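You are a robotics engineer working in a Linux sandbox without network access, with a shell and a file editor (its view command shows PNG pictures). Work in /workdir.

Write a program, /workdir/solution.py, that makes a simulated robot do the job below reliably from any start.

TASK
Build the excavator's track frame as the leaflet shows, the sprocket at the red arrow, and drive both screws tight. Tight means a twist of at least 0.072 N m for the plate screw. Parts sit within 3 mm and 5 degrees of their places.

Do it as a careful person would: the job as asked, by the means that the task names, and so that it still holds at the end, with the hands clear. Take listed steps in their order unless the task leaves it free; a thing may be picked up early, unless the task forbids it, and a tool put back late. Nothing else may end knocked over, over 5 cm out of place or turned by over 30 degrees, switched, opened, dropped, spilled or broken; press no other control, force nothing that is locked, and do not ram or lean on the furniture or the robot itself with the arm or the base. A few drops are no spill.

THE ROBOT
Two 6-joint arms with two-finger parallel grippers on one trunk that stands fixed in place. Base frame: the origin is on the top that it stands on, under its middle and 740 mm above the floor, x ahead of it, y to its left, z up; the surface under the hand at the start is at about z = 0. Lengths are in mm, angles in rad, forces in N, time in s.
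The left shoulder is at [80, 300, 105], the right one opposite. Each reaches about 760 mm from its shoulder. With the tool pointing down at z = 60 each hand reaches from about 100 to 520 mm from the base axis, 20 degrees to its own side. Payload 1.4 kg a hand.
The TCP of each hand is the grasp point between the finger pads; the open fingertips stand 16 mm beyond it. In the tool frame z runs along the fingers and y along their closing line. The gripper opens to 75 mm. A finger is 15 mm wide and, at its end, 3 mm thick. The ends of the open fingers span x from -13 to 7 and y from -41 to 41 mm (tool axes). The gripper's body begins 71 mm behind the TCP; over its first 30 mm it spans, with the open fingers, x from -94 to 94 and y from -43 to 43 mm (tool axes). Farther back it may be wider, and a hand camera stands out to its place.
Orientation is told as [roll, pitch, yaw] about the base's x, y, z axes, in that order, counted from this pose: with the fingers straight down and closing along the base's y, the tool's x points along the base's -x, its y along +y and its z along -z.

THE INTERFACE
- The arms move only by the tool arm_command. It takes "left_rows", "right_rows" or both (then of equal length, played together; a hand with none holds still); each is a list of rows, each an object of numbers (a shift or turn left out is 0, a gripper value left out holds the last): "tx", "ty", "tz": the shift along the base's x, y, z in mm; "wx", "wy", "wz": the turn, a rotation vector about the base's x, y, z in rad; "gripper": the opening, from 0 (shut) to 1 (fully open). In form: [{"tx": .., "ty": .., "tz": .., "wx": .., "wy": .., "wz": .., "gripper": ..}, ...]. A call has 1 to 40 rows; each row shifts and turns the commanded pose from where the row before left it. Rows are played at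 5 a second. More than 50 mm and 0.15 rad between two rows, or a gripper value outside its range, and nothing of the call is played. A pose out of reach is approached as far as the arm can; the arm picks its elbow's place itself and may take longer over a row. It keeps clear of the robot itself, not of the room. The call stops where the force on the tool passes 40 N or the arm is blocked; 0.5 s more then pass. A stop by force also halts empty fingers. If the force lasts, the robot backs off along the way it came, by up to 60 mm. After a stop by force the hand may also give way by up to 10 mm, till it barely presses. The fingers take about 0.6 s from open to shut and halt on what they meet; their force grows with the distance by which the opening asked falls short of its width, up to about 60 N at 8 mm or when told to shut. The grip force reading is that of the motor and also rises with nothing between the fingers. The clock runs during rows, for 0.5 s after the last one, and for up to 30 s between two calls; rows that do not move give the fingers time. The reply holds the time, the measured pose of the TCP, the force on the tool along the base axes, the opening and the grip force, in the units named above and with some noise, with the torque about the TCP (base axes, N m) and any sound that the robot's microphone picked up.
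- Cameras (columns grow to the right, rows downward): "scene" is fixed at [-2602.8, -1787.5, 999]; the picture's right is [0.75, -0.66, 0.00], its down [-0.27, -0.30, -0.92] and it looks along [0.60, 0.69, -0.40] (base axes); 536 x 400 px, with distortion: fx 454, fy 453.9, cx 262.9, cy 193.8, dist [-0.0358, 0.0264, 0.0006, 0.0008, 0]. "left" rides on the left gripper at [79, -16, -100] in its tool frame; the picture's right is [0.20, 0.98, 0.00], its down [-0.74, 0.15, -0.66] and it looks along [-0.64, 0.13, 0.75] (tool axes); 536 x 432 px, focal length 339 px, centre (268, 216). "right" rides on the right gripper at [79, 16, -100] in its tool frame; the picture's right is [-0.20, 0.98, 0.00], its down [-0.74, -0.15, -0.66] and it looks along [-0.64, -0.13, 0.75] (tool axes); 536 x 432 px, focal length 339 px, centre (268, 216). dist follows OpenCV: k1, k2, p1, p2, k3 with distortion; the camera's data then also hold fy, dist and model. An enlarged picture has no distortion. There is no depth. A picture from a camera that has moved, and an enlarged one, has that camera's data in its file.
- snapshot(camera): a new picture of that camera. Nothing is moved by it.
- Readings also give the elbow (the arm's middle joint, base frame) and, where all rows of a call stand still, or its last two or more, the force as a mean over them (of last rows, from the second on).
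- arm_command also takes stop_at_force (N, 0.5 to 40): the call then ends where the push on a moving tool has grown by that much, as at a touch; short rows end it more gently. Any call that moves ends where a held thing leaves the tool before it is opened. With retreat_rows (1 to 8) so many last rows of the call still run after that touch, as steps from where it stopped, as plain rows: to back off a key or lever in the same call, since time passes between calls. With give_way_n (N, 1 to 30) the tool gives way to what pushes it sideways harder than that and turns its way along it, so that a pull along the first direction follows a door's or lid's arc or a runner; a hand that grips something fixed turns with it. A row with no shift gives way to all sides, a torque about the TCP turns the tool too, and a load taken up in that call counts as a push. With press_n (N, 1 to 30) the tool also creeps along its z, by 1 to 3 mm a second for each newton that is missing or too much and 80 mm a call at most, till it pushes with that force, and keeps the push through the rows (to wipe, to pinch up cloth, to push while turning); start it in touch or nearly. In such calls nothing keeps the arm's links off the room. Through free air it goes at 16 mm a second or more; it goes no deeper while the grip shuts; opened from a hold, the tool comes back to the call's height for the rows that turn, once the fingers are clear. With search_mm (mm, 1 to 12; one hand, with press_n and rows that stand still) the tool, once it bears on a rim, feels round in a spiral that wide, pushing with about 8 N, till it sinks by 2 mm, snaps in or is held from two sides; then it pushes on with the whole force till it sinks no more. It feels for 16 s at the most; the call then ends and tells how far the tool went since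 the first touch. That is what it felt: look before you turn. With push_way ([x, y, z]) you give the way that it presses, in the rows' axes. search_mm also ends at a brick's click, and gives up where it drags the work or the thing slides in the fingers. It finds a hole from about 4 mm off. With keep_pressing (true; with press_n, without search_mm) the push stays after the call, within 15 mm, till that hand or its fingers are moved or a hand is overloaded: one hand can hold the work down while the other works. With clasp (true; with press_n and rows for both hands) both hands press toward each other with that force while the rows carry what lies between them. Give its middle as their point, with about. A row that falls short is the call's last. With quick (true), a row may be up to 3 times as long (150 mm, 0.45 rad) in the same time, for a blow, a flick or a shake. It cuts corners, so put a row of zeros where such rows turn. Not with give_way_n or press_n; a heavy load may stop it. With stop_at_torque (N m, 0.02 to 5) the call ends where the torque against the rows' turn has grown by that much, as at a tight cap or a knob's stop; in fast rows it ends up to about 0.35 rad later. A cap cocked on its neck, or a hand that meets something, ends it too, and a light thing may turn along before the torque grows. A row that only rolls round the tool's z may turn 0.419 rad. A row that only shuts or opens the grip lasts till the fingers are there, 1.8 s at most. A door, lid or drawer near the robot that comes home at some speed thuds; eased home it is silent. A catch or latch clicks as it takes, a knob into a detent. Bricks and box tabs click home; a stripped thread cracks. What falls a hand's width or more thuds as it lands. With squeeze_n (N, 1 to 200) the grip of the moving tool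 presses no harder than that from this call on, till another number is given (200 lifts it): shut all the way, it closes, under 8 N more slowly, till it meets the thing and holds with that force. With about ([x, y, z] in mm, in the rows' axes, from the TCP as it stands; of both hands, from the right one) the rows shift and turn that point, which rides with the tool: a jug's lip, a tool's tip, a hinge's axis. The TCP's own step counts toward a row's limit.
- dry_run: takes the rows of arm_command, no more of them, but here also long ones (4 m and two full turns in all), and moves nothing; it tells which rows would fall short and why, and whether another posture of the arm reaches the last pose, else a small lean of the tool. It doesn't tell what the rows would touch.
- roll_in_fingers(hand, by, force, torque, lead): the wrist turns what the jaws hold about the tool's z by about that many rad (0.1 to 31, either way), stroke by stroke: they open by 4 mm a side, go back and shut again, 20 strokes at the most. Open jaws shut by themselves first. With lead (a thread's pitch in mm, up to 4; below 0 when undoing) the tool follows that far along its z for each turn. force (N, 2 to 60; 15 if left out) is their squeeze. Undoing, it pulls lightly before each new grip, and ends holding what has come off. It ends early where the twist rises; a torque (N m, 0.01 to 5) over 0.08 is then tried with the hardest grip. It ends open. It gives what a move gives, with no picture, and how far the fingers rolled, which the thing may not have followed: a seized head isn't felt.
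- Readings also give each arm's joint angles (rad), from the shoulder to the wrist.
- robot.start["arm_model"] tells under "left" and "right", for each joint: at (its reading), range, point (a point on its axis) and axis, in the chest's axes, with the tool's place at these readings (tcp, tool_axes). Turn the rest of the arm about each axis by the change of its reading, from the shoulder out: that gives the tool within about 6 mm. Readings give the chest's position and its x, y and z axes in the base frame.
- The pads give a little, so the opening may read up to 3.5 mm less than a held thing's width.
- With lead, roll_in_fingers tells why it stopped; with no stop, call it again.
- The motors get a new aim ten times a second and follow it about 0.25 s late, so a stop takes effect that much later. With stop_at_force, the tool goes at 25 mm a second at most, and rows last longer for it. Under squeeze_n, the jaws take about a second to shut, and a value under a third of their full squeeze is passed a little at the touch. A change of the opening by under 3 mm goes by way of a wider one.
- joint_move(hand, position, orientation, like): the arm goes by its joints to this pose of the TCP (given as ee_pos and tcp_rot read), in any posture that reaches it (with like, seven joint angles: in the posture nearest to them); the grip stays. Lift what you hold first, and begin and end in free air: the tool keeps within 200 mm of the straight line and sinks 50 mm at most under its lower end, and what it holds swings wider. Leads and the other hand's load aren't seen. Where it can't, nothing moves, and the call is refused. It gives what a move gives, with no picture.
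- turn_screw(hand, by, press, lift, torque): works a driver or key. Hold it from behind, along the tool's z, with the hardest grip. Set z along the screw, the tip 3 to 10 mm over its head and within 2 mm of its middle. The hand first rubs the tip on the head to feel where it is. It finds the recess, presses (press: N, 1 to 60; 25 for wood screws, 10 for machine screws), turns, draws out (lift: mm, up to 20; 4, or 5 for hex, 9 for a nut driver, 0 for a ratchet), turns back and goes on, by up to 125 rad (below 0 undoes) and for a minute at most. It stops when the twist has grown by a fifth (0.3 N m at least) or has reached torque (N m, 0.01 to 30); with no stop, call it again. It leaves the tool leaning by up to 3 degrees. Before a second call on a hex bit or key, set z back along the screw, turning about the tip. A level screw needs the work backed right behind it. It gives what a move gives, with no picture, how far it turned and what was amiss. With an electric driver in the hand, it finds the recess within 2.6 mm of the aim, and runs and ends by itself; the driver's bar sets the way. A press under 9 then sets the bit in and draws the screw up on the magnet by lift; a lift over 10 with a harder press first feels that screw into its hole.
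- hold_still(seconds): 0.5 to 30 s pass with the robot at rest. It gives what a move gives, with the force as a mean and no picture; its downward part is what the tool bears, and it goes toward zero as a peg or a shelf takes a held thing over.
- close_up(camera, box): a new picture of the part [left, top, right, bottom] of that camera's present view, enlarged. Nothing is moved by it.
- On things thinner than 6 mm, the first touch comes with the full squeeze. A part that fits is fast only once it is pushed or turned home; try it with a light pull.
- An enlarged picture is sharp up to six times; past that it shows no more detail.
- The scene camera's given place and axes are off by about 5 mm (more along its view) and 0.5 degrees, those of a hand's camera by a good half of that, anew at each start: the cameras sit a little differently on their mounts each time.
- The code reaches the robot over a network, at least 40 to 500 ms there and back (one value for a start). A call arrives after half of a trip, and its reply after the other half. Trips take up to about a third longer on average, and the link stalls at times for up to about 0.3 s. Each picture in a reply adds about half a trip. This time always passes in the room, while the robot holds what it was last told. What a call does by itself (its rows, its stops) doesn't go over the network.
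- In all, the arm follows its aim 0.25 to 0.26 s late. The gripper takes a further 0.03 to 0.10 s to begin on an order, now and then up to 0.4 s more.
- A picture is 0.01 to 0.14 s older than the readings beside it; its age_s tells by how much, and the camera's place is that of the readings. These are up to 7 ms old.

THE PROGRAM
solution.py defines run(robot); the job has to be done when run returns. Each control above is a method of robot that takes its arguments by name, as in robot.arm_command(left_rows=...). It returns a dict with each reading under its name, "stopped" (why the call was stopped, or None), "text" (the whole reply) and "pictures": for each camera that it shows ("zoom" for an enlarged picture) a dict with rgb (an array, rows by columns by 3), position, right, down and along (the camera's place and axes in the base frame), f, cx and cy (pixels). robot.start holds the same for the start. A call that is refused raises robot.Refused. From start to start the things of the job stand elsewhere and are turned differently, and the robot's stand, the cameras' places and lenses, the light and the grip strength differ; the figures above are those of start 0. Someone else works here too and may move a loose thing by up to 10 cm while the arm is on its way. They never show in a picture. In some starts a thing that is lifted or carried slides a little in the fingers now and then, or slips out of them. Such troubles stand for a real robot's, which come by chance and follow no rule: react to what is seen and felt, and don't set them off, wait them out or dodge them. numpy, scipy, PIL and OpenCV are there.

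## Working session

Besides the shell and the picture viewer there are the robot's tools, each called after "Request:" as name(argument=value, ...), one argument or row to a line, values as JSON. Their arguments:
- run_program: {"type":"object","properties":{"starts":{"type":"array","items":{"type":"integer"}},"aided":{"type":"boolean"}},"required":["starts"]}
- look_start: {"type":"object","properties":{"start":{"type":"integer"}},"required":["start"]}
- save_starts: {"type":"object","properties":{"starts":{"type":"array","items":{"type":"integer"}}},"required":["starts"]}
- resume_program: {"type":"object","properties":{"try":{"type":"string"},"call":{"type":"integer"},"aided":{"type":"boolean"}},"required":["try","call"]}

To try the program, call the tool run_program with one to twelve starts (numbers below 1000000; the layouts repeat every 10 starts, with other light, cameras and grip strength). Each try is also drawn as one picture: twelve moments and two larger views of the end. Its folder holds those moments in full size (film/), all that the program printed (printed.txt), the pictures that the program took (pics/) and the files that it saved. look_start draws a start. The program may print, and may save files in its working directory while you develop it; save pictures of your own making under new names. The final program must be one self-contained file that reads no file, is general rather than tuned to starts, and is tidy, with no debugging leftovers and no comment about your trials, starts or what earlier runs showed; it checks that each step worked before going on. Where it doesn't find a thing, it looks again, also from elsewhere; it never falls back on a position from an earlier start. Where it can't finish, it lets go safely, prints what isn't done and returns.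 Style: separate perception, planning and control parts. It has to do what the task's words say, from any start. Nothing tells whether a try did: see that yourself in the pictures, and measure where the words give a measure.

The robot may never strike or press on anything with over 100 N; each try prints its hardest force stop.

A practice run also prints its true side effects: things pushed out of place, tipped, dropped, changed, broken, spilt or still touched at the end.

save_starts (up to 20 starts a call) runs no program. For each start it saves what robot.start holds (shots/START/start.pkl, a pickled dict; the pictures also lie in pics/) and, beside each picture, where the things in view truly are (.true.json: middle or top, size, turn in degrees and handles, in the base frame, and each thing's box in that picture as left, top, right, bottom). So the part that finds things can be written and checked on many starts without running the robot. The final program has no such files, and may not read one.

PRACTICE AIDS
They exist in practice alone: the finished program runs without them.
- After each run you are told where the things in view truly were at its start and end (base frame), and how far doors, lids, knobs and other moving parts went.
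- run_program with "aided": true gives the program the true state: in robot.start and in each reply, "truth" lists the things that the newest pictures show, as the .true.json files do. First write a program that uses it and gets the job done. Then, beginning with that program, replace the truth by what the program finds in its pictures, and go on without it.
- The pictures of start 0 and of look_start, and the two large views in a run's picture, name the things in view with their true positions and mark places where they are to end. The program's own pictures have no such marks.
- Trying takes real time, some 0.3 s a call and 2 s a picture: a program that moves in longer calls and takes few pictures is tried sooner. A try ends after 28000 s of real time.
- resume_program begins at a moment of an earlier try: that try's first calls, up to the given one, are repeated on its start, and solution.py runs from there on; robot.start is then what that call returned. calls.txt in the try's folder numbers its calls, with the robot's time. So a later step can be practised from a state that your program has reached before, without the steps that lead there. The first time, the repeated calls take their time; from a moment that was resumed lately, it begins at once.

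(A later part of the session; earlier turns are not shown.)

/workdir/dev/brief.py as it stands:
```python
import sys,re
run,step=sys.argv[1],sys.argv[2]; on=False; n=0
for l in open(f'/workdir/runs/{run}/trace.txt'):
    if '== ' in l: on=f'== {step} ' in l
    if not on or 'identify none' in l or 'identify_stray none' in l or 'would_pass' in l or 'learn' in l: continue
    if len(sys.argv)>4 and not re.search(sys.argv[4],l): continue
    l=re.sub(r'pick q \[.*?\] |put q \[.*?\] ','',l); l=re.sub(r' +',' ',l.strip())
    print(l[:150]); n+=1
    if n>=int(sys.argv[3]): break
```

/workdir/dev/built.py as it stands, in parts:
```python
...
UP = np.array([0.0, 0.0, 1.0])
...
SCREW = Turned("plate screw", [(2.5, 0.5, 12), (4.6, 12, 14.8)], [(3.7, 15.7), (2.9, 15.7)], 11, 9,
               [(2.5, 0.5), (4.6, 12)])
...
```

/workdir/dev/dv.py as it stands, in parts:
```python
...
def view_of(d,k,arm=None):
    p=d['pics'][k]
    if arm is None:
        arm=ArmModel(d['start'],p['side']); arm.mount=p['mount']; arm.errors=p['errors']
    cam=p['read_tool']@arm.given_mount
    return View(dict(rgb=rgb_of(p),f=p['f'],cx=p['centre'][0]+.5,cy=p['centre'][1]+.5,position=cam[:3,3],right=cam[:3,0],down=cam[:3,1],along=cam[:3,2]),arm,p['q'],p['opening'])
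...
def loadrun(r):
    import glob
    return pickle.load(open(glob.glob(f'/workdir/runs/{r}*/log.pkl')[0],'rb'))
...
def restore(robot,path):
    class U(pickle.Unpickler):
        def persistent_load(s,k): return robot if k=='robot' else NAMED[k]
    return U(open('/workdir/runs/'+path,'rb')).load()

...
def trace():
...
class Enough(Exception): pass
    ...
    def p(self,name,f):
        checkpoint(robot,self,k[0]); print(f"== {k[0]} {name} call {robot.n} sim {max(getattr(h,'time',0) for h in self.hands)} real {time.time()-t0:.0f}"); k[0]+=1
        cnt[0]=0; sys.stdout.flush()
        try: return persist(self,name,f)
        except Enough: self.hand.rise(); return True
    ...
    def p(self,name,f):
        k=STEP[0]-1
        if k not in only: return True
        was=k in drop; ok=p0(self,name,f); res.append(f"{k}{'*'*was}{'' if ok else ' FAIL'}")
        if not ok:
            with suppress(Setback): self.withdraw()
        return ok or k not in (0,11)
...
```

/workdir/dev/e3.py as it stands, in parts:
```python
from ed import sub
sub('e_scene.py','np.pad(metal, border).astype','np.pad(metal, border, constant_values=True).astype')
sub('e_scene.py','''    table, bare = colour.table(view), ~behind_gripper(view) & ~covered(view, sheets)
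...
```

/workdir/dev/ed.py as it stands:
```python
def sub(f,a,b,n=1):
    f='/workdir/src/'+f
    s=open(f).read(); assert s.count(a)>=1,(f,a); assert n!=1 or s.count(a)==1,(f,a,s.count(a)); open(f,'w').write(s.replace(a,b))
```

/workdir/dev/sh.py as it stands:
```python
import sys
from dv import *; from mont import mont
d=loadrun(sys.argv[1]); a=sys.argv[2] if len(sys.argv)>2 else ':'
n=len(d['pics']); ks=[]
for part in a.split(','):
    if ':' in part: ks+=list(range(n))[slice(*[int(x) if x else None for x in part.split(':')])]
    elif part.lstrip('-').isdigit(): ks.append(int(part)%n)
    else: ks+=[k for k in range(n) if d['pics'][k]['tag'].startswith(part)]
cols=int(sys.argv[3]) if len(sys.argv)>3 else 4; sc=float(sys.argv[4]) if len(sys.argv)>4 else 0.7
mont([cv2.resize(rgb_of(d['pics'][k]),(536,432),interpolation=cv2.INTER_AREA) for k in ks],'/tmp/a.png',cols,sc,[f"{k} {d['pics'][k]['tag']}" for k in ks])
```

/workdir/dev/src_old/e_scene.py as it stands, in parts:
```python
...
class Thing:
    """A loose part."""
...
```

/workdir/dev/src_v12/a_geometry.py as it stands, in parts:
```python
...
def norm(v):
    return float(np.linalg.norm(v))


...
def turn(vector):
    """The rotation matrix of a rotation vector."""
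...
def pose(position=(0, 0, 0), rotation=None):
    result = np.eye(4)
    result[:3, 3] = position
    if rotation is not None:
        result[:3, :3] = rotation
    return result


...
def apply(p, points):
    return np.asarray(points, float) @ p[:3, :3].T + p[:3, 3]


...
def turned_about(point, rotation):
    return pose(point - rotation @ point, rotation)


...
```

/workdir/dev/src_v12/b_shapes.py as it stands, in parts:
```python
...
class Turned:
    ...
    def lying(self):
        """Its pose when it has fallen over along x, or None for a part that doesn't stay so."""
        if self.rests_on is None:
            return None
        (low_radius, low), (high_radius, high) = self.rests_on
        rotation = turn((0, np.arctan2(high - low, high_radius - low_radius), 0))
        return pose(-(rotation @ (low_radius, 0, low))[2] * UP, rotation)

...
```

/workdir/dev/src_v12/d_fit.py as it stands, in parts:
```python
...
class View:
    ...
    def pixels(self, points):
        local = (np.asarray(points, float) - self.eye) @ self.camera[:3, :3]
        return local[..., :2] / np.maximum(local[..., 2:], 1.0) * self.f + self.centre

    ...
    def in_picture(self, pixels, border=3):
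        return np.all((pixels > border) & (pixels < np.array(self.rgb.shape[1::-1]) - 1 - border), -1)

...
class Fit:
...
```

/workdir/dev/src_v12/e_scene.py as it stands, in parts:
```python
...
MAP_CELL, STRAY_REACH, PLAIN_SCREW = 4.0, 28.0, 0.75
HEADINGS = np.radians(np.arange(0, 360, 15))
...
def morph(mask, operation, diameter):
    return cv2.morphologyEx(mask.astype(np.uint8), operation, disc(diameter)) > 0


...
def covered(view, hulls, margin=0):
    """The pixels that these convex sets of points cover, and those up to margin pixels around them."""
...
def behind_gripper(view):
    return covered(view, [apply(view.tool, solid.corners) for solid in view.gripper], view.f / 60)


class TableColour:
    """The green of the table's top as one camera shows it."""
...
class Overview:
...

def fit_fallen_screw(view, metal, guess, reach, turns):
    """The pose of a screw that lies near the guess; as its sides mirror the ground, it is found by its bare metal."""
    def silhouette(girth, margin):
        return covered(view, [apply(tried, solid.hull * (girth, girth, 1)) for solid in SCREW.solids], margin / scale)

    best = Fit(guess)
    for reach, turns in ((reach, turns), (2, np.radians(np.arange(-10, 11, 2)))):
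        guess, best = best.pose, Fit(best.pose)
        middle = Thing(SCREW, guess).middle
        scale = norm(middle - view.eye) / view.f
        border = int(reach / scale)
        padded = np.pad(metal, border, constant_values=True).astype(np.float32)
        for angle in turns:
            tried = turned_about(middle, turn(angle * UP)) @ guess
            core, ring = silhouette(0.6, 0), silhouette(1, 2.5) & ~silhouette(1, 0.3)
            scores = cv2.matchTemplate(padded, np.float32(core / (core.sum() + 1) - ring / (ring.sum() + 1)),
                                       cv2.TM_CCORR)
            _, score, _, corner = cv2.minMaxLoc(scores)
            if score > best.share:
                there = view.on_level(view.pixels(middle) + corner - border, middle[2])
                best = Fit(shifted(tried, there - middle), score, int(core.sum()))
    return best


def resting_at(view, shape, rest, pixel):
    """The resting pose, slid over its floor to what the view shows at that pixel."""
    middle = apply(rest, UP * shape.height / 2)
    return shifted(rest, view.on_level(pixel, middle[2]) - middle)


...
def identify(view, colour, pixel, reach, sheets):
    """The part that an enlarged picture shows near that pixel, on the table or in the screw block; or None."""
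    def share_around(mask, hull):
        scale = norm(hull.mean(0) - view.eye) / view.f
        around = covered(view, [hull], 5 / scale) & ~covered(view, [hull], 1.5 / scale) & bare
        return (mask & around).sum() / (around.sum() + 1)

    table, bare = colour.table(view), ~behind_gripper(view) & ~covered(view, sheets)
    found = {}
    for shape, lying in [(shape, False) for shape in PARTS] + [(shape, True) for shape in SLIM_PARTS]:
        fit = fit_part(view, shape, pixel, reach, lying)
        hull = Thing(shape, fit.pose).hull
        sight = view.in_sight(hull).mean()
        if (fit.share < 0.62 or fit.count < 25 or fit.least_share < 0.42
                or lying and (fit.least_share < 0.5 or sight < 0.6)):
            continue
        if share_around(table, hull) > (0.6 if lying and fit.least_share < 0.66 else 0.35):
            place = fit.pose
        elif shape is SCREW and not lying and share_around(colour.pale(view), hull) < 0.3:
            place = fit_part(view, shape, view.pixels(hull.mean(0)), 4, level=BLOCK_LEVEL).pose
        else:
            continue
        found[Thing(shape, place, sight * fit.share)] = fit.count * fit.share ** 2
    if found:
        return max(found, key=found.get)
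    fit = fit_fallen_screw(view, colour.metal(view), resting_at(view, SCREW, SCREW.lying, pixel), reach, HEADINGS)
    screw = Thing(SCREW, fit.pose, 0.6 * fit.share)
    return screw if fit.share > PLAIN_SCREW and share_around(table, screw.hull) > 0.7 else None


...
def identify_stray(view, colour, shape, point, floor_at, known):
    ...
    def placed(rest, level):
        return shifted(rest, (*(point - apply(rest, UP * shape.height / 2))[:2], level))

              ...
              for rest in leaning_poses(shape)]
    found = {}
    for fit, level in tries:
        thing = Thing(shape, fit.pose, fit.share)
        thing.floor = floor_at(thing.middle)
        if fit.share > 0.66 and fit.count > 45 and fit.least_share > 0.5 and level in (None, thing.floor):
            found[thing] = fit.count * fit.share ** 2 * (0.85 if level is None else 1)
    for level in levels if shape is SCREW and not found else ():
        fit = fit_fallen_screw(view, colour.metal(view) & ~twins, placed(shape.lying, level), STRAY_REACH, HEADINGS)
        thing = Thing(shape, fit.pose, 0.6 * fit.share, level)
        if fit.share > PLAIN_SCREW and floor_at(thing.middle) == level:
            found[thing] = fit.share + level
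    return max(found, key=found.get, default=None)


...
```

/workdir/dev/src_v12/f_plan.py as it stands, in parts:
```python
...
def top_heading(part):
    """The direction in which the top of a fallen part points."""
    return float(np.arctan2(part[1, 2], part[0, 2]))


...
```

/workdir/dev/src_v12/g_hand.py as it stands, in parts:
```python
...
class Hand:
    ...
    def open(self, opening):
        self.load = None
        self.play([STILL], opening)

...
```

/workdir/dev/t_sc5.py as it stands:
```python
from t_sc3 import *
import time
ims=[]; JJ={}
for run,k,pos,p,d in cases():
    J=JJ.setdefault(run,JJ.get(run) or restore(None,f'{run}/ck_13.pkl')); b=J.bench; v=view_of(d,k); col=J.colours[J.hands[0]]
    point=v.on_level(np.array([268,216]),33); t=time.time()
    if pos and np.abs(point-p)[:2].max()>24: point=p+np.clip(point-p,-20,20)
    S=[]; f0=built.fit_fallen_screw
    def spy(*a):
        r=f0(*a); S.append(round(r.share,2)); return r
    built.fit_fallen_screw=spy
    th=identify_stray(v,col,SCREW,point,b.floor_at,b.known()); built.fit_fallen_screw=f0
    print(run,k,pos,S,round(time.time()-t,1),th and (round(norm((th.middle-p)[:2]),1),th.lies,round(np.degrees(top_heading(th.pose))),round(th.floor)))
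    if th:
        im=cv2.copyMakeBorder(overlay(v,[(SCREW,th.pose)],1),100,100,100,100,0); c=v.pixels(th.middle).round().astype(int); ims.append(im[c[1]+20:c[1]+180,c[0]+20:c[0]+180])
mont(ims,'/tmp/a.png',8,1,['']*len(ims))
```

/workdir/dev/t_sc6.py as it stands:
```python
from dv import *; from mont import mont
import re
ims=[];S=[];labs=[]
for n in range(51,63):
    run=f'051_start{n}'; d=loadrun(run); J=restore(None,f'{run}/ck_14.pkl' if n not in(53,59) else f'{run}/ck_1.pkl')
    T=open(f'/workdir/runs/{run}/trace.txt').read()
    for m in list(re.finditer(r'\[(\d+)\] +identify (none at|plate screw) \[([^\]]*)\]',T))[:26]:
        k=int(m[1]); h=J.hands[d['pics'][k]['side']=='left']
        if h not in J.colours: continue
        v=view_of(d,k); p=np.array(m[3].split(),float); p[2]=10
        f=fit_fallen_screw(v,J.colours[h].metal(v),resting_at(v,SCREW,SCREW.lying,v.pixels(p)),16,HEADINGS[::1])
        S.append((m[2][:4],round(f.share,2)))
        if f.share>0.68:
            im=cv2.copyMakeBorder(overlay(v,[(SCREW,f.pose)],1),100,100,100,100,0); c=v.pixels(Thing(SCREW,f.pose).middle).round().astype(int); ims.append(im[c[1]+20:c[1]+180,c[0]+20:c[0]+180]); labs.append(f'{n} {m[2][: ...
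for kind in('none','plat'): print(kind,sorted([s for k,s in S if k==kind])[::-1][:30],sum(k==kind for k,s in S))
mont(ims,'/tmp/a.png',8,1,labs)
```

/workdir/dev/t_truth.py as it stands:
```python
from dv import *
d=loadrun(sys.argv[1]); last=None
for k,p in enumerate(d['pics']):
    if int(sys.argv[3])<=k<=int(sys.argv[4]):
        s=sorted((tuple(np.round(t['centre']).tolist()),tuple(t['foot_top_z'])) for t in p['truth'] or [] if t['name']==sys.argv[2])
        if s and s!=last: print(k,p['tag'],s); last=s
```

```bash
cd /workdir/dev; cat > /tmp/e.py <<'EOF'
from ed import sub
sub('e_scene.py','''def fit_fallen_screw(view, metal, guess, reach, turns):
    """The pose of a screw that lies near the guess; as its sides mirror the ground, it is found by its bare metal."""
    def silhouette(girth, margin):
        return covered(view, [apply(tried, solid.hull * (girth, girth, 1)) for solid in SCREW.solids], margin / scale)

    best = Fit(guess)
    for reach, turns in ((reach, turns), (2, np.radians(np.arange(-10, 11, 2)))):
        guess, best = best.pose, Fit(best.pose)
        middle = Thing(SCREW, guess).middle
        scale = norm(middle - view.eye) / view.f
        border = int(reach / scale)
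        padded = np.pad(metal, border, constant_values=True).astype(np.float32)
        for angle in turns:
            tried = turned_about(middle, turn(angle * UP)) @ guess
''','''def lone_specks(view, mask, near):
    """The patches of a mask, about as far away as that point, that are seen whole and aren't larger than a screw."""
    scale = norm(near - view.eye) / view.f
    patches = np.pad(morph(mask | behind_gripper(view), cv2.MORPH_OPEN, 1 / scale), 1, constant_values=True)
    _, labels, stats, _ = cv2.connectedComponentsWithStats(patches.astype(np.uint8))
    small = np.maximum(stats[:, cv2.CC_STAT_WIDTH], stats[:, cv2.CC_STAT_HEIGHT]) * scale < 2 * SCREW.height
    return (small[labels] & patches)[1:-1, 1:-1]


def fit_fallen_screw(view, metal, guess, reach, turns):
    """The pose of a screw that lies near the guess; as its sides mirror the ground, it is found by its bare metal."""
    def silhouette(girth, margin):
        return covered(view, [apply(tried, solid.hull * (girth, girth, 1)) for solid in SCREW.solids], margin / scale)

    best, scale = Fit(guess), norm(guess[:3, 3] - view.eye) / view.f
    metal = morph(metal, cv2.MORPH_CLOSE, 3 / scale)
    for reach, turns in ((reach, turns), (2, np.radians(np.arange(-10, 11, 2)))):
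        guess, best, border = best.pose, Fit(best.pose), int(reach / scale)
        middle = Thing(SCREW, guess).middle
        padded = np.pad(metal, border, constant_values=True).astype(np.float32)
        for angle in turns:
            tried = turned_about(middle, turn(angle * UP)) @ guess
            if not view.in_picture(view.pixels(Thing(SCREW, tried).hull)).all():
                continue
''')
sub('e_scene.py','''    fit = fit_fallen_screw(view, colour.metal(view), resting_at(view, SCREW, SCREW.lying, pixel), reach, HEADINGS)
''','''    guess = resting_at(view, SCREW, SCREW.lying, pixel)
    fit = fit_fallen_screw(view, lone_specks(view, colour.metal(view), guess[:3, 3]), guess, reach, HEADINGS)
''')
sub('e_scene.py','''        fit = fit_fallen_screw(view, colour.metal(view) & ~twins, placed(shape.lying, level), STRAY_REACH, HEADINGS)
''','''        metal = lone_specks(view, colour.metal(view) & ~twins, point)
        fit = fit_fallen_screw(view, metal, placed(shape.lying, level), STRAY_REACH, HEADINGS)
''')
EOF
cp /tmp/e.py ./_e.py; python _e.py; rm _e.py; python build.py
cat > t_sc8.py <<'EOF'
from dv import *; from mont import mont
import re
ims=[];labs=[]
for n in sys.argv[1:]:
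    run=f'053_start{n}'; d=loadrun(run); J=restore(None,f'{run}/ck_13.pkl'); T=open(f'/workdir/runs/{run}/trace.txt').read()
    for m in re.finditer(rf'\[(\d+)\] +fit_fallen_screw plate screw \[([^\]]*)\].*share (\S+).*head (\S+)',T):
        k=int(m[1]); v=view_of(d,k); tag=d['pics'][k]['tag']; h=J.hands[d['pics'][k]['side']=='left']; col=J.colours.get(h) or TableColour([view_of(d,j) for j,p in enumerate(d['pics']) if p['side']==h.side and p['tag']=='overlook'][:6])
        P=pose(np.array(m[2].split(),float),turn(np.radians(float(m[4]))*UP)@SCREW.lying[:3,:3]); mid=Thing(SCREW,P).middle
        tr=[t for t in d['pics'][k]['truth'] if t['name']=='plate screw']
        dist=min([norm(np.array(t['centre'][:2])-mid[:2]) for t in tr]+[999])
        metal=col.metal(v)
        if tag=='reach_for': f=fit_fallen_screw(v,metal,P,12,np.radians(np.arange(-24,25,6)))
        else: f=fit_fallen_screw(v,lone_specks(v,metal,mid),P,16,HEADINGS)
        print(n,k,tag,'true' if dist<10 else 'FALSE',round(dist),m[3],'->',round(f.share,2),round(norm(Thing(SCREW,f.pose).middle-mid),1),round(np.degrees(top_heading(f.pose))),m[4])
EOF
(python t_sc8.py 0 1 > /tmp/o1 2>&1 &  python t_sc8.py 3 9 > /tmp/o2 2>&1; wait); cat /tmp/o1 /tmp/o2
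```

```text
0 42 scan FALSE 999 0.72 -> 0.73 0.0 174 174
0 48 scan FALSE 999 0.68 -> 0.69 0.0 140 140
0 56 scan FALSE 999 0.76 -> 0.0 5.6 137 -99
0 66 scan FALSE 572 0.60 -> 0.0 16.5 -92 13
0 119 reach_for FALSE 641 0.41 -> 0.42 0.9 -95 -95
0 122 scan FALSE 312 0.92 -> 0.0 0.0 158 158
0 123 scan FALSE 260 0.74 -> 0.0 0.0 -25 -25
0 127 scan FALSE 652 0.76 -> 0.0 7.8 -3 -99
0 128 scan FALSE 246 0.93 -> 0.0 0.0 156 156
0 130 reach_for FALSE 679 0.40 -> 0.4 14.1 -93 -91
0 132 reach_for FALSE 300 0.06 -> 0.08 2.4 102 124
0 139 scan true 1 0.82 -> 0.86 0.0 79 79
0 141 reach_for true 3 0.45 -> 0.5 3.1 79 73
1 22 scan FALSE 999 0.61 -> 0.0 0.0 135 135
1 26 scan FALSE 999 0.84 -> 0.0 0.0 135 135
1 37 scan FALSE 999 0.64 -> 0.64 0.5 -154 -158
1 38 scan FALSE 999 0.66 -> 0.0 0.0 135 135
1 54 scan FALSE 123 0.92 -> 0.0 0.0 99 99
1 55 scan FALSE 109 0.91 -> 0.0 0.0 -83 -83
1 67 scan FALSE 280 0.66 -> 0.0 0.0 135 135
1 81 scan FALSE 277 0.67 -> 0.0 0.0 135 135
1 88 scan FALSE 92 0.90 -> 0.0 0.0 -172 -172
1 94 scan FALSE 615 0.84 -> 0.0 0.0 -45 -45
1 106 scan FALSE 69 0.92 -> 0.0 0.0 23 23
1 130 scan FALSE 121 0.90 -> 0.0 0.0 -97 -97
1 133 scan FALSE 773 0.92 -> 0.0 0.0 56 56
1 135 scan FALSE 532 0.84 -> 0.0 17.7 -122 167
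1 137 scan FALSE 539 0.90 -> 0.0 0.0 -65 -65
1 138 scan FALSE 479 0.62 -> 0.0 12.7 131 -152
1 157 scan FALSE 636 0.62 -> 0.0 14.6 -165 -109
1 192 reach_for FALSE 446 0.61 -> 0.61 0.0 -55 -55
1 193 reach_for FALSE 452 0.81 -> 0.8 0.2 -57 -57
1 195 reach_for FALSE 440 0.54 -> 0.56 13.8 131 141
1 201 scan FALSE 426 0.84 -> 0.0 0.0 -45 -45
1 202 reach_for FALSE 451 0.76 -> 0.8 2.5 -39 -37
1 203 reach_for FALSE 445 0.36 -> 0.51 1.7 -51 -29
1 209 scan FALSE 420 0.84 -> 0.0 0.0 137 137
1 210 reach_for FALSE 421 0.56 -> 0.56 0.0 143 143
1 211 reach_for FALSE 415 0.06 -> 0.52 18.0 159 135
3 30 scan FALSE 999 0.87 -> 0.0 0.0 -92 -92
3 31 scan FALSE 999 0.73 -> 0.0 0.0 92 92
3 36 scan FALSE 999 0.65 -> 0.63 7.8 77 -28
3 37 scan FALSE 17 0.62 -> 0.71 6.8 -30 170
3 40 scan FALSE 12 0.65 -> 0.65 2.8 159 -156
3 41 scan FALSE 999 0.60 -> 0.0 9.3 112 178
3 46 scan FALSE 999 0.61 -> 0.0 7.6 120 178
3 50 scan true 9 0.65 -> 0.7 0.0 21 21
3 55 scan FALSE 105 0.96 -> 0.0 0.0 107 107
3 68 scan FALSE 453 0.88 -> 0.0 0.0 -96 -96
3 69 scan FALSE 572 0.87 -> 0.0 0.0 -92 -92
3 70 scan FALSE 562 0.91 -> 0.0 0.0 -94 -94
3 71 scan FALSE 571 0.69 -> 0.0 0.0 92 92
3 96 scan FALSE 999 0.97 -> 0.0 0.0 -94 -94
3 97 scan FALSE 999 0.71 -> 0.0 0.0 90 90
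3 98 scan FALSE 999 0.91 -> 0.0 0.0 -92 -92
3 99 scan FALSE 999 0.93 -> 0.0 0.0 99 99
3 106 scan FALSE 999 0.63 -> 0.67 6.0 74 -24
3 107 scan FALSE 17 0.63 -> 0.71 6.6 -30 169
3 146 scan true 0 0.85 -> 0.88 0.2 -144 -148
3 147 scan FALSE 269 0.87 -> 0.0 0.0 -92 -92
3 148 reach_for true 0 0.51 -> 0.61 2.8 -142 -148
3 155 scan FALSE 341 0.89 -> 0.0 0.0 -5 -5
3 158 scan true 1 0.83 -> 0.84 0.0 -146 -146
3 167 scan FALSE 265 0.92 -> 0.0 0.0 25 25
3 168 scan FALSE 588 0.61 -> 0.0 18.4 122 -88
3 169 scan true 1 0.67 -> 0.69 0.7 -142 -150
3 172 scan FALSE 265 0.90 -> 0.0 0.0 55 55
3 174 scan FALSE 375 0.87 -> 0.0 0.0 83 83
3 175 scan FALSE 12 0.92 -> 0.0 0.0 140 140
3 176 reach_for true 4 0.53 -> 0.61 5.6 96 130
3 177 reach_for true 2 0.64 -> 0.68 0.0 -144 -144
3 178 reach_for true 2 0.49 -> 0.99 0.9 -142 -148
3 189 look_for_stray FALSE 14 0.94 -> 0.93 0.0 -49 -49
3 190 reach_for true 2 0.81 -> 0.87 1.2 -53 -55
3 191 reach_for true 2 0.81 -> 0.85 0.4 -51 -53
9 36 scan FALSE 999 0.65 -> 0.0 0.0 133 133
9 48 scan FALSE 999 0.88 -> 0.0 0.0 137 137
9 49 scan FALSE 999 0.77 -> 0.0 0.0 137 137
9 55 scan FALSE 999 0.91 -> 0.0 0.0 101 101
9 67 scan FALSE 157 0.90 -> 0.0 0.0 99 99
9 76 scan FALSE 723 0.70 -> 0.0 0.0 -47 -47
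9 179 reach_for FALSE 197 0.08 -> 0.1 9.5 147 117
9 186 scan FALSE 272 0.89 -> 0.0 0.0 -146 -146
9 187 scan FALSE 271 0.92 -> 0.0 0.0 35 35
9 192 scan FALSE 136 0.90 -> 0.0 0.0 35 35
9 193 scan FALSE 283 0.82 -> 0.0 0.0 137 137
9 194 scan FALSE 289 0.78 -> 0.0 0.0 137 137
9 196 scan true 2 0.85 -> 0.87 0.0 -163 -163
9 197 reach_for FALSE 313 0.24 -> 0.32 3.7 -146 -162
9 199 reach_for true 1 0.76 -> 0.94 0.0 -167 -165
9 200 reach_for true 2 0.88 -> 1.0 1.4 -157 -167
9 202 reach_for FALSE 272 0.40 -> 0.4 13.3 131 131
```

```bash
cd /workdir/dev; sed -i 's/f=fit_fallen_screw(v,J.colours\[h\].metal(v),/f=fit_fallen_screw(v,lone_specks(v,J.colours[h].metal(v),p),/' t_sc6.py; (timeout 500 python t_sc5.py > /tmp/o1 2>&1; cp /tmp/a.png /tmp/b.png) & (sleep 1; timeout 550 python t_sc6.py > /tmp/o2 2>&1); wait; cat /tmp/o1 /tmp/o2
```

```text
052_start3 292 False [0.43, 0.33] 1.1 None
052_start3 295 False [0.62, 0.56] 1.1 None
052_start3 296 False [0.56, 0.0] 1.0 None
052_start3 298 False [0.45, 0.34] 0.8 None
052_start3 299 False [0.27, 0.19] 0.9 None
052_start3 300 False [0.63, 0.55] 0.9 None
052_start3 302 False [0.63, 0.57] 0.9 None
052_start3 413 True [0.84, 0.9] 1.0 (0.2, True, 17, 33)
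052_start3 414 True [0.86, 0.89] 1.0 (0.2, True, 19, 33)
052_start3 415 True [0.91, 0.85] 1.1 (0.3, True, 17, 33)
052_start3 416 True [0.0, 0.91] 1.0 None
052_start3 419 True [0.86, 0.89] 1.0 (0.2, True, 19, 33)
052_start3 423 False [0.56, 0.4] 0.9 None
052_start3 425 False [0.46, 0.33] 1.2 None
052_start3 427 False [0.44, 0.33] 1.0 None
052_start3 429 False [0.48, 0.35] 1.1 None
052_start3 430 False [0.63, 0.57] 0.8 None
052_start3 431 False [0.56, 0.0] 0.9 None
052_start3 433 False [0.46, 0.35] 0.8 None
052_start6 404 True [0.9, 0.88] 0.8 (0.5, True, 71, 33)
052_start6 406 True [0.93, 0.89] 1.0 (0.5, True, 67, 33)
052_start6 408 False [0.39, 0.31] 0.9 None
052_start6 410 True [0.86, 0.9] 1.0 (0.1, True, 68, 33)
052_start6 412 False [0.2, 0.18] 0.9 None
052_start6 414 False [0.0, 0.11] 1.0 None
052_start6 415 False [0.0] 0.5 None
052_start6 416 False [0.27, 0.24] 0.9 None
052_start6 418 False [0.29, 0.22] 1.0 None
052_start6 419 False [0.44, 0.33] 0.9 None
052_start6 421 False [0.56, 0.55] 1.0 None
052_start6 422 False [0.61, 0.54] 0.9 None
052_start6 424 False [0.55, 0.56] 1.0 None
052_start6 425 False [0.63, 0.56] 1.0 None
052_start6 427 False [0.0, 0.56] 0.9 None
052_start6 634 False [0.14] 0.5 None
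052_start6 635 False [0.0] 0.5 None
052_start6 653 True [0.91, 0.92] 0.8 (0.7, True, 70, 33)
052_start6 655 True [0.92, 0.91] 1.0 (0.4, True, 69, 33)
052_start6 658 True [0.9, 0.89] 1.0 (0.2, True, 69, 33)
052_start6 660 True [0.93, 0.9] 0.9 (0.6, True, 69, 33)
052_start10 708 True [0.89, 0.87] 1.1 (2.5, True, 171, 34)
052_start10 709 True [0.78, 0.86] 0.9 (2.3, True, 173, 34)
052_start10 710 True [0.92, 0.86] 1.0 (2.0, True, 170, 34)
052_start10 712 True [0.89, 0.87] 1.1 (1.9, True, 172, 34)
052_start10 714 False [0.0, 0.03] 0.9 None
052_start10 716 True [0.47, 0.87] 1.0 (2.5, True, 171, 34)
052_start10 719 False [0.23, 0.22] 0.8 None
052_start10 722 False [0.56, 0.47] 1.1 None
052_start10 724 False [0.27, 0.19] 1.0 None
052_start10 725 False [0.26, 0.19] 0.9 None
052_start10 728 False [0.53, 0.44] 0.8 None
052_start10 729 False [0.41, 0.23] 1.1 None
052_start10 731 False [0.45, 0.36] 0.9 None
052_start10 732 False [0.22, 0.2] 1.1 None
052_start10 734 False [0.63, 0.55] 0.8 None
052_start10 736 False [0.65, 0.51] 1.0 None
052_start10 738 False [0.61, 0.54] 0.8 None
052_start10 861 True [0.85, 0.79] 0.9 (1.3, True, 171, 34)
052_start10 863 False [0.0, 0.0] 0.8 None
052_start10 864 False [0.26, 0.19] 1.0 None
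052_start10 868 True [0.93, 0.86] 0.8 (1.4, True, 172, 34)
052_start10 869 True [0.91, 0.87] 0.9 (2.0, True, 169, 34)
052_start10 870 True [0.8, 0.87] 0.7 (1.3, True, 171, 34)
052_start10 1006 True [0.85, 0.84] 0.8 (1.8, True, 171, 34)
052_start10 1012 True [0.91, 0.86] 0.8 (1.7, True, 172, 34)
052_start10 1013 True [0.92, 0.87] 0.9 (2.2, True, 171, 34)
052_start10 1014 True [0.71, 0.87] 0.9 (1.8, True, 173, 34)
none [0.74, 0.7, 0.67, 0.66, 0.64, 0.64, 0.64, 0.63, 0.63, 0.63, 0.6, 0.38, 0.32, 0.31, 0.23, 0.19, 0.18, 0.17, 0.17, 0.15, 0.12, 0.1, 0.08, 0.07, 0.05, 0.05, 0.03, 0.03, 0.02, 0.02] 219
plat [0.93, 0.93, 0.93, 0.88, 0.87, 0.86, 0.86, 0.86, 0.85, 0.85, 0.81, 0.81, 0.77, 0.76, 0.75, 0.75, 0.73, 0.72, 0.7, 0.69, 0.69, 0.69, 0.68, 0.67, 0.67, 0.66, 0.66, 0.66, 0.66, 0.65] 47
```

```bash
cd /workdir/dev; python brief.py 053_start9 4 60 2>&1 | cut -c1-220 | head -90; grep -n "^==" /workdir/runs/053_start9/trace.txt
```

```text
== 4 fitting part 4 (idler wheel) call 152 sim 148.1 real 229
route DIRECT 20 right [ 239. -371. 10.] lies False yaw -22 gap 46 merit 21+20 tilt 0.00 gap 15 at [204. -18. 28.]
[59] fit_lying idler wheel [ 258.4 -363. 0.2] lean 0.2 yaw -0.0 share 0.04 n 6
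Setback in fitting part 4 (idler wheel): the idler wheel isn't where it was seen
[60] find_again [ 271.5 -118.9 0. ] lean 0.0 yaw 125.0
[61] find_again [370.1 8.7 13.8] lean 0.5 yaw -47.5
[64] identify idler wheel [ 304.8 -333.2 -0.5] lean 0.1 yaw -0.0 ev 0.79
[67] fit_fallen_screw plate screw [ 593.1 -330.5 2.4] lean 79.7 yaw 99.0 share 0.90 n 44 head 99
identify plate screw [ 593.1 -330.5 2.4] lean 79.7 yaw 99.0 ev 0.54
route DIRECT 20 right [ 305. -333. 10.] lies False yaw 22 gap 28 merit 20+20 tilt 0.00 gap 15 at [203. -18. 28.]
[68] fit_lying idler wheel [ 305.5 -333.7 0.2] lean 0.1 yaw 0.0 share 0.78 n 124
[69] fit_lying idler wheel [ 305.3 -333.6 0.5] lean 0.1 yaw 0.0 share 0.86 n 136
lower left -0.1 miss [ 0.1 -0.4 0.1] F 0.7
grip opening 51.5
! right 223.3 None ['right hand out of reach, approached as far as the arm can: row 4 (row 4: joint 4 at its end (1 is at the shoulder); short by 1.0 
INJECTED DROP frame idler wheel [220. -36. 69.]
Setback in fitting part 4 (idler wheel): the held thing left the tool
[70] find_again [ 272. -118.7 0. ] lean 0.0 yaw 124.9
[71] find_again [370. 8.7 13.6] lean 0.3 yaw -47.5
[76] fit_fallen_screw plate screw [-184.8 -181.6 2.4] lean 79.7 yaw -47.0 share 0.70 n 1153 head -47
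Setback in fitting part 4 (idler wheel): no idler wheel is to be seen
1:== 0 finding the frame and the parts call 0 sim 0.0 real 0
45:== 1 fitting part 1 (axle bush) call 152 sim 148.1 real 229
46:== 2 fitting part 2 (axle bush) call 152 sim 148.1 real 229
47:== 3 fitting part 3 (drive sprocket) call 152 sim 148.1 real 229
48:== 4 fitting part 4 (idler wheel) call 152 sim 148.1 real 229
107:== 5 fitting part 5 (track roller) call 339 sim 336.5 real 460
108:== 6 fitting part 6 (track roller) call 339 sim 336.5 real 460
109:== 7 fitting part 7 (track roller) call 339 sim 336.5 real 460
110:== 8 fitting part 8 (track roller) call 339 sim 336.5 real 460
111:== 9 fitting part 9 (carrier roller) call 339 sim 336.5 real 460
112:== 10 fitting part 10 (carrier roller) call 339 sim 336.5 real 460
113:== 11 laying the side plate on call 339 sim 336.5 real 460
139:== 12 setting screw 1 call 551 sim 536.4 real 752
178:== 13 setting screw 2 call 735 sim 687.5 real 985
```

```bash
cd /workdir/dev; sed -n 60,106p /workdir/runs/053_start9/trace.txt | cut -c1-260; python t_truth.py 053_start9 'idler wheel' 70 110 | head -20
```

```text
    route DIRECT 20 right [ 305. -333.   10.] lies False pick q [-0.04  0.17  2.09  0.91  1.6  -0.44] yaw 22 gap 28 merit 20+20 tilt 0.00 put q [ 1.17  0.4   1.74  1.02  1.59 -0.47] gap 15 at [203. -18.  28.]
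[68]    fit_lying idler wheel [ 305.5 -333.7    0.2] lean 0.1 yaw 0.0 share 0.78 n 124
[69]    fit_lying idler wheel [ 305.3 -333.6    0.5] lean 0.1 yaw 0.0 share 0.86 n 136
    lower left -0.1 miss [ 0.1 -0.4  0.1] F 0.7
    grip opening 51.5
  ! right 223.3 None ['right hand out of reach, approached as far as the arm can: row 4 (row 4: joint 4 at its end (1 is at the shoulder); short by 1.0 mm and 0.105 rad)']
  INJECTED DROP frame idler wheel [220. -36.  69.]
Setback in fitting part 4 (idler wheel): the held thing left the tool
[70]    find_again [ 272.  -118.7    0. ] lean 0.0 yaw 124.9
[71]    find_again [370.    8.7  13.6] lean 0.3 yaw -47.5
[72][73][74]    identify none at [-103. -274.   10.]
[75]    identify none at [-142. -226.   10.]
[76]    fit_fallen_screw plate screw [-184.8 -181.6    2.4] lean 79.7 yaw -47.0 share 0.70 n 1153 head -47
    identify none at [-172. -189.   10.]
[77][78]    identify_stray none at [239. -32.   5.]
[79]    identify_stray none at [214.   5.   5.]
[80]    identify_stray none at [265. -69.   5.]
[81][82]    identify_stray none at [202. -58.   5.]
[83]    identify_stray none at [176. -21.   5.]
[84]    identify_stray none at [227. -95.   5.]
[85][86]    identify_stray none at [266. -36.   5.]
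[87]    identify_stray none at [266.   9.   5.]
[88][89]    identify_stray none at [176. -81.   5.]
[90][91]    identify_stray none at [176.   9.   5.]
[92][93]    identify_stray none at [ 291. -106.    5.]
[94]    identify_stray none at [ 317. -142.    5.]
[95][96]    identify_stray none at [ 253. -132.    5.]
[97]    identify_stray none at [ 279. -169.    5.]
[98][99]    identify_stray none at [292.  59.  18.]
[100]    identify_stray none at [323.  26.  18.]
[101]    identify_stray none at [262.  93.  18.]
[102]    identify_stray none at [357.  57.  18.]
[103]    identify_stray none at [296. 124.  18.]
[104][105]    identify_stray none at [353.  -7.  19.]
[106]    identify_stray none at [383. -40.  19.]
[107][108]    identify_stray none at [326.  91.  18.]
[109][110]    identify_stray none at [387.  24.  19.]
[111]    identify_stray none at [417.  -9.  19.]
[112][113]    identify_stray none at [ 342. -179.    5.]
[114]    identify_stray none at [ 368. -216.    5.]
[115]    identify_stray none at [ 330. -243.    5.]
[116][117]    identify_stray none at [ 305. -206.    5.]
[118][119]    identify_stray none at [414. -73.  19.]
[120]    identify_stray none at [ 444. -106.   19.]
[121][122]    identify_stray none at [448. -42.  19.]
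[123]    identify_stray none at [478. -75.  19.]
Setback in fitting part 4 (idler wheel): no idler wheel is to be seen
70 look_from [((232.0, -50.0, 31.0), (-7.0, 68.0))]
```

```bash
cd /workdir; cat src/f_plan.py | sed -n 1,260p
```

```text
from e_scene import *
# ======================================================================================================
# Planning: room for the arm, its ways, its grasps and the places to look from
# ======================================================================================================

TRAVEL_LEVEL = 75.0
ROOMY, REACH = 35.0, 680.0
BEST_MERIT, FAIR_MERIT, POOR_MERIT, LEAST_MERIT = 21.0, 6.0, -8.0, -22.0
TILT_COST, RELAY_COST = 14.0, 5.0
LEEWAYS = (1.0, 6.0, 12.0)
TILTS = (0, 0.15, -0.15, 0.3, -0.3, 0.45, -0.45, 0.6, -0.6, 0.75)
TILTS_AT_FALLEN = (0.7, 0.6, 0.8)
COARSE_TILTS = (0, 0.3, -0.3, 0.6, -0.6)
ROLLS = (0.3, -0.3, 0.45, -0.45)
SIDES = np.radians(np.arange(-120, 121, 15))
PLATE_OPENING, SCREW_OPENING = 72.0, 17.0
FOLDED = np.array([0.0, -0.3, 1.5, 1.48, np.pi / 2, 0.0])
TUCKED = np.array([0.0, -0.36, 2.19, 1.31, np.pi / 2, 0.0])
PARKED = FOLDED + (-0.8, 0, 0, 0, 0, 0)
NEAR_OVERLOOKS = [np.array([azimuth, -0.3, 1.5, 1.48, 0.965, 1.9]) for azimuth in (-1.6, -1.05, -0.5, 0.05, 0.55, 1.0)]
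FAR_OVERLOOKS = ([np.array([azimuth, -0.3, 1.5, 1.1, 0.965, 1.9]) for azimuth in (0.3, -0.3, -0.9)]
                 + [np.array([azimuth, -0.3, 1.5, 1.48, 2.18, -1.9]) for azimuth in (-0.9, -0.3, 0.3)])
MAST = [(0, 0, 50, 105)] + [(0.35 * (130 - top), 0, 26, top) for top in range(160, 640, 60)]
ARM_BASE = np.array([(0, 0, 45, 130)] + [(0, y, 41, 55) for y in np.linspace(-62, 62, 9)])
FINGER_BALLS = np.array([(-3.5, 1.7, 14, 2), (3, 1.7, 14, 2), (-13, 2.3, 6, 2.5), (-4, 2.3, 6, 2.5), (3, 2.3, 6, 2.5),
                         (-20, 4, -8, 4), (-8, 4, -8, 4), (2, 4, -8, 4), (-24, 8, -24, 9), (-3, 8, -24, 9),
                         (-32, 12, -42, 13), (-7, 12, -42, 13)] + [(x, 12, -62, 14) for x in (-7, -29, -50, -71)])
BODY_BALLS = np.array([(x, y, -81, 16) for x in (-6, -28, -50, -72) for y in (-30, 0, 30)]
                      + [(-68, 0, -100, 20), (-43, 0, -110, 33), (-43, 0, -140, 33), (-43, 0, -170, 36),
                         (10, 5, -125, 14), (35, 9, -121, 14), (60, 13, -117, 14), (85, 16, -110, 20)], float)
LINK_BALLS = [(1, 0.6, 32), (2, 0, 40), (2, 0.25, 32), (2, 0.5, 32), (2, 0.75, 32), (3, 0, 40), (4, 0, 38)]


def finger_balls(opening):
    return np.vstack([(FINGER_BALLS + (0, opening / 2, 0, 0)) * (1, side, 1, 1) for side in (-1, 1)])


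def placed_balls(place, balls):
    return np.column_stack([apply(place, balls[:, :3]), balls[:, 3]])


def balls_at(points, radius):
    return np.column_stack([points, np.full(len(points), radius)])


def arm_balls(arm, q, opening, load=()):
    """Balls (x, y, z, radius) that fill the fingers, the load (given in the tool's frame), the hand and the arm."""
    reading, points, _ = arm.forward(q + arm.errors[arm.OFFSET])
    base = arm.base_error()
    body = BODY_BALLS * (1, np.sign(arm.given_mount[1, 3]), 1, 1)
    hand = np.vstack([finger_balls(opening), np.reshape(load, (-1, 4)), body])
    links = [(*apply(base, points[i] + part * (points[i + 1] - points[i])), radius) for i, part, radius in LINK_BALLS]
    return np.vstack([placed_balls(base @ reading, hand), links])


def load_balls(shape, held):
    """Balls that fill what the hand holds, in the tool's frame."""
    if shape is PLATE:
        return balls_at(apply(held, sheet_rim(25) + 2 * UP), 3.0)
    return [(*apply(held, UP * shape.height / 2), min(np.hypot(shape.radius, shape.height / 2), 20))]


def robot_hulls(postures):
    """Convex sets of points that cover the mast and, for each (arm, q), that arm up to its wrist."""
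    cube = Convex.box(*[(-40, 40)] * 3).corners
    hulls = [Cylinder(58, 0, 110).hull] + [Cylinder(34, top - 65, top, x, y).hull for x, y, _, top in MAST[1:6]]
    for arm, q in postures:
        joints = arm.forward(q)[1]
        hulls += [Convex.box((-44, 44), (-110, 110), (0, 8)).corners + arm.base, Cylinder(48, 0, 140).hull + arm.base,
                  np.vstack([cube + joints[1], cube + joints[2]])]
    return hulls


def gap_to(balls, columns):
    """The least gap between the balls and upright columns (x, y, radius, top), up to 80 mm."""
    low, high = balls[:, :2].min(0) - 200, balls[:, :2].max(0) + 200
    columns = columns[np.all((columns[:, :2] > low) & (columns[:, :2] < high), axis=1)]
    across = np.hypot(balls[:, :1] - columns[:, 0], balls[:, 1:2] - columns[:, 1]) - columns[:, 2]
    above = balls[:, 2:3] - columns[:, 3]
    gaps = np.where((across > 0) & (above > 0), np.hypot(across, above), np.maximum(across, above)) - balls[:, 3:]
    return float(gaps.min(initial=80))


def clearance(balls, columns):
    """The least gap between the balls and the columns or, behind the fingers, the table."""
    large = balls[balls[:, 3] > 12]
    return float((large[:, 2] - large[:, 3]).min(initial=gap_to(balls, columns)))


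def gap_to_upper_arm(arm, q, load):
    """The least gap between the load (balls in the tool's frame) and the arm that carries it, up to 80 mm."""
    tool, joints, _ = arm.forward(q)
    balls = placed_balls(tool, np.reshape(load, (-1, 4)))
    distances = np.linalg.norm(balls[:, None, :3] - np.linspace(joints[1], joints[2], 12), axis=2)
    return float((distances - balls[:, 3:] - 45).min(initial=80))


def body_columns(arm):
    """The mast and the place of the other arm."""
    return np.array(MAST + [(arm.base[0], -arm.base[1], 115, 400)])


def leeway(arm, postures):
    """How far (mm) the tool may stray before the robot stops it for its own body's sake; close to that it is asked."""
    for q in postures:
        balls = arm_balls(arm, q, 0)
        if arm.radius(balls[0]) < 270 or gap_to(balls, body_columns(arm)) < 45:
            return arm.leeway(postures[0], postures[-1])
    return LEEWAYS[-1]


def keeps_clear(arm, postures):
    return leeway(arm, postures) >= LEEWAYS[1]


def plan_ways(arm, start, goal, opening, columns, load=()):
    """Lists of joint readings that lead to the goal clear of the columns: the plain and roomy ones first."""
    def room(q):
        """The fingers' place and the arm's gap to other things."""
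        balls = arm_balls(arm, q, opening, load)
        gaps = clearance(balls, columns), gap_to_upper_arm(arm, q, load), (balls[:, 2] - balls[:, 3]).min() - 15
        return *balls[0, :3], min(gaps)

    def drawn(q, posture, part):
        return q + part * (posture - q) * (0, 1, 1, 1, 1, 0)

    ways = [[], [drawn((start + goal) / 2, FOLDED, 0.4)]]
    ways += [[drawn(start, posture, part), drawn(goal, posture, part)]
             for posture, part in ((FOLDED, 0.25), (FOLDED, 0.5), (FOLDED, 1), (TUCKED, 0.5), (TUCKED, 1))]
    ways += [[drawn(q, posture, part) for q in (start, np.r_[azimuth, goal[1:5], roll], goal)]
             for posture, part in ((FOLDED, 0.4), (FOLDED, 1), (TUCKED, 1))
             for azimuth, roll in ((start[0], goal[5]), (goal[0], start[5]), (start[0], 0), (goal[0], 0))]
    ways += [[drawn(start, first, 1), drawn(q, first, 1), drawn(q, second, 1), drawn(goal, second, 1)]
             for first, second, end in ((FOLDED, TUCKED, goal), (TUCKED, FOLDED, start))
             for q in (end, np.r_[1.0, end[1:]])]
    ends, cramped = np.array([room(start), room(goal)]), []
    for way in (way + [goal] for way in ways):
        rooms = np.array([room(q) for a, b in zip([start] + way, way)
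                          for q in np.linspace(a, b, int(np.abs(b - a).max() / 0.06) + 3)[1:-1]])
        from_ends = np.linalg.norm(rooms[:, None, :3] - ends[:, :3], axis=2)
        wanted = (ends[:, 3] - 0.3 * np.abs(ends[:, 3]) + 0.15 * from_ends).min(1, initial=ROOMY)
        if (spare := ((rooms[:, 3] - wanted) / (np.abs(wanted) + 10)).min()) > 0:
            yield way
        elif rooms[:, 3].min() > ends[:, 3].min(initial=6) - 4:
            cramped.append((spare, way))
    yield from (way for _, way in sorted(cramped, key=lambda item: -item[0]))


@dataclass
class Grasp:
    """The tool's pose and opening at a thing, the joint readings above and at it, its gap to others and its merit."""
    tool: np.ndarray
    opening: float
    postures: list
    gap: float
    merit: float


def tips_at(point, rotation):
    return pose(np.asarray(point) - rotation @ FINGERTIP, rotation)


def lowest_corner(tool):
    """The level of the fingers' lowest corner."""
    return apply(tool, [(5, 0, 16), (-5.5, 0, 16), (-15, 0, 6)])[:, 2].min()


def raised_to(tool, level):
    """The tool's pose straight above, with the fingertips at that level."""
    return shifted(tool, (level - apply(tool, FINGERTIP)[2]) * UP)


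def above(arm, tool):
    """The joint readings straight above that pose, at the travel level or as near to it as the arm reaches."""
    postures = (arm.solve(raised_to(tool, TRAVEL_LEVEL - less)) for less in range(0, 35, 4))
    return next((q for q in postures if q is not None), None)


def judge_grasp(arm, tool, opening, columns, lift=TRAVEL_LEVEL):
    """The grasp with its merit, or None where the arm can't come straight down to it from the lift level."""
    low = arm.solve(tool)
    high = None if low is None else arm.solve(raised_to(tool, lift), low)
    if high is None:
        return None
    gap = min(clearance(arm_balls(arm, low + part * (high - low), opening), columns) for part in (0, 0.3, 1))
    slack = min(np.minimum(q - arm.low, arm.high - q).min() for q in (low, high))
    merit = (2 * min(gap, 6) + 0.5 * min(gap, 15) - TILT_COST * (np.pi - lean_of(tool)) - 1.2 * abs(low[5])
             + 10 * min(slack, 0.15) - 12 * sum(np.abs(low - q).max() < 0.3 for q in arm.failed))
    return Grasp(tool, opening, [high, low], gap, merit) if gap > -3 else None


def best_of(options):
    return max(filter(None, options), key=lambda option: option.merit, default=None)


def best_grasp(arm, grasps):
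    """The best of these grasps once the leeway that the robot leaves them is counted in, or None."""
    best = None
    for grasp in sorted(filter(None, grasps), key=lambda grasp: -grasp.merit):
        if best and best.merit >= grasp.merit:
            break
        if room := leeway(arm, grasp.postures):
            grasp.merit -= np.interp(room, LEEWAYS, (35, 7, 0))
            best = best_of([best, grasp])
    return best


def plan_grasp(arm, point, tilt, opening, columns, roll=0.0, axis=UP):
    """The best grasp at that tilt and sideways roll against the axis, with the fingertips at that point; or None."""
    tools = [tips_at(point, turn_between(UP, axis) @ hand_rotation(arm.azimuth(point) + side, tilt, roll))
             for side in SIDES]
    return best_grasp(arm, [judge_grasp(arm, tool, opening, columns) for tool in tools])


def pick_opening(shape):
    return shape.grip_width + 14


def release_opening(shape):
    return shape.grip_width + 8


def upright_angles(held):
    """The tilt and the roll of the hand at which a part that it holds so stands upright."""
    return np.arctan2(-held[:2, 2], -held[2, 2])


def grip_pose(thing, rotation):
    """Where the tool, turned so, takes hold of a fallen part."""
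    shape = thing.shape
    centre = apply(thing.pose, UP * (shape.grip_level + 2.4 if shape in (SCREW, SPROCKET) else shape.height / 2))
    tool = pose(centre - rotation @ (-2.0 * rotation[2, 0], 0, 13), rotation)
    return shifted(tool, max(0.0, thing.floor + 0.8 - lowest_corner(tool)) * UP)


def top_heading(part):
    """The direction in which the top of a fallen part points."""
    return float(np.arctan2(part[1, 2], part[0, 2]))


def plan_pick(arm, thing, tilt, columns):
    """The best grasp that picks a part up, or None; a positive tilt swings the tips toward a fallen part's foot."""
    shape = thing.shape
    opening = release_opening(shape) if thing.floor and shape is not SCREW else pick_opening(shape)
    if not thing.lies:
        axis = thing.pose[:3, 2] if thing.propped else UP
        return plan_grasp(arm, apply(thing.pose, UP * shape.grip_level), tilt, opening, columns, axis=axis)
    rotations = hand_rotation(top_heading(thing.pose), -tilt), hand_rotation(top_heading(thing.pose) + np.pi, tilt)
    return best_grasp(arm, [judge_grasp(arm, grip_pose(thing, rotation), opening, columns) for rotation in rotations])


def plan_put(arm, load, foot, columns, lean=0.0):
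    """The best grasp that sets the load with its foot at that point, upright to within lean, or None."""
    angles = upright_angles(load.pose)
    tilt, roll = angles - np.clip(angles, -lean, lean)
    if abs(tilt) > 0.85:
        return None
    return plan_grasp(arm, foot + load.shape.grip_level * UP, tilt, release_opening(load.shape), columns, roll)
```

```bash
cd /workdir/dev; python sh.py 053_start9 70,77,78,80,81,82 3 0.8
```

```text
(no output)
```

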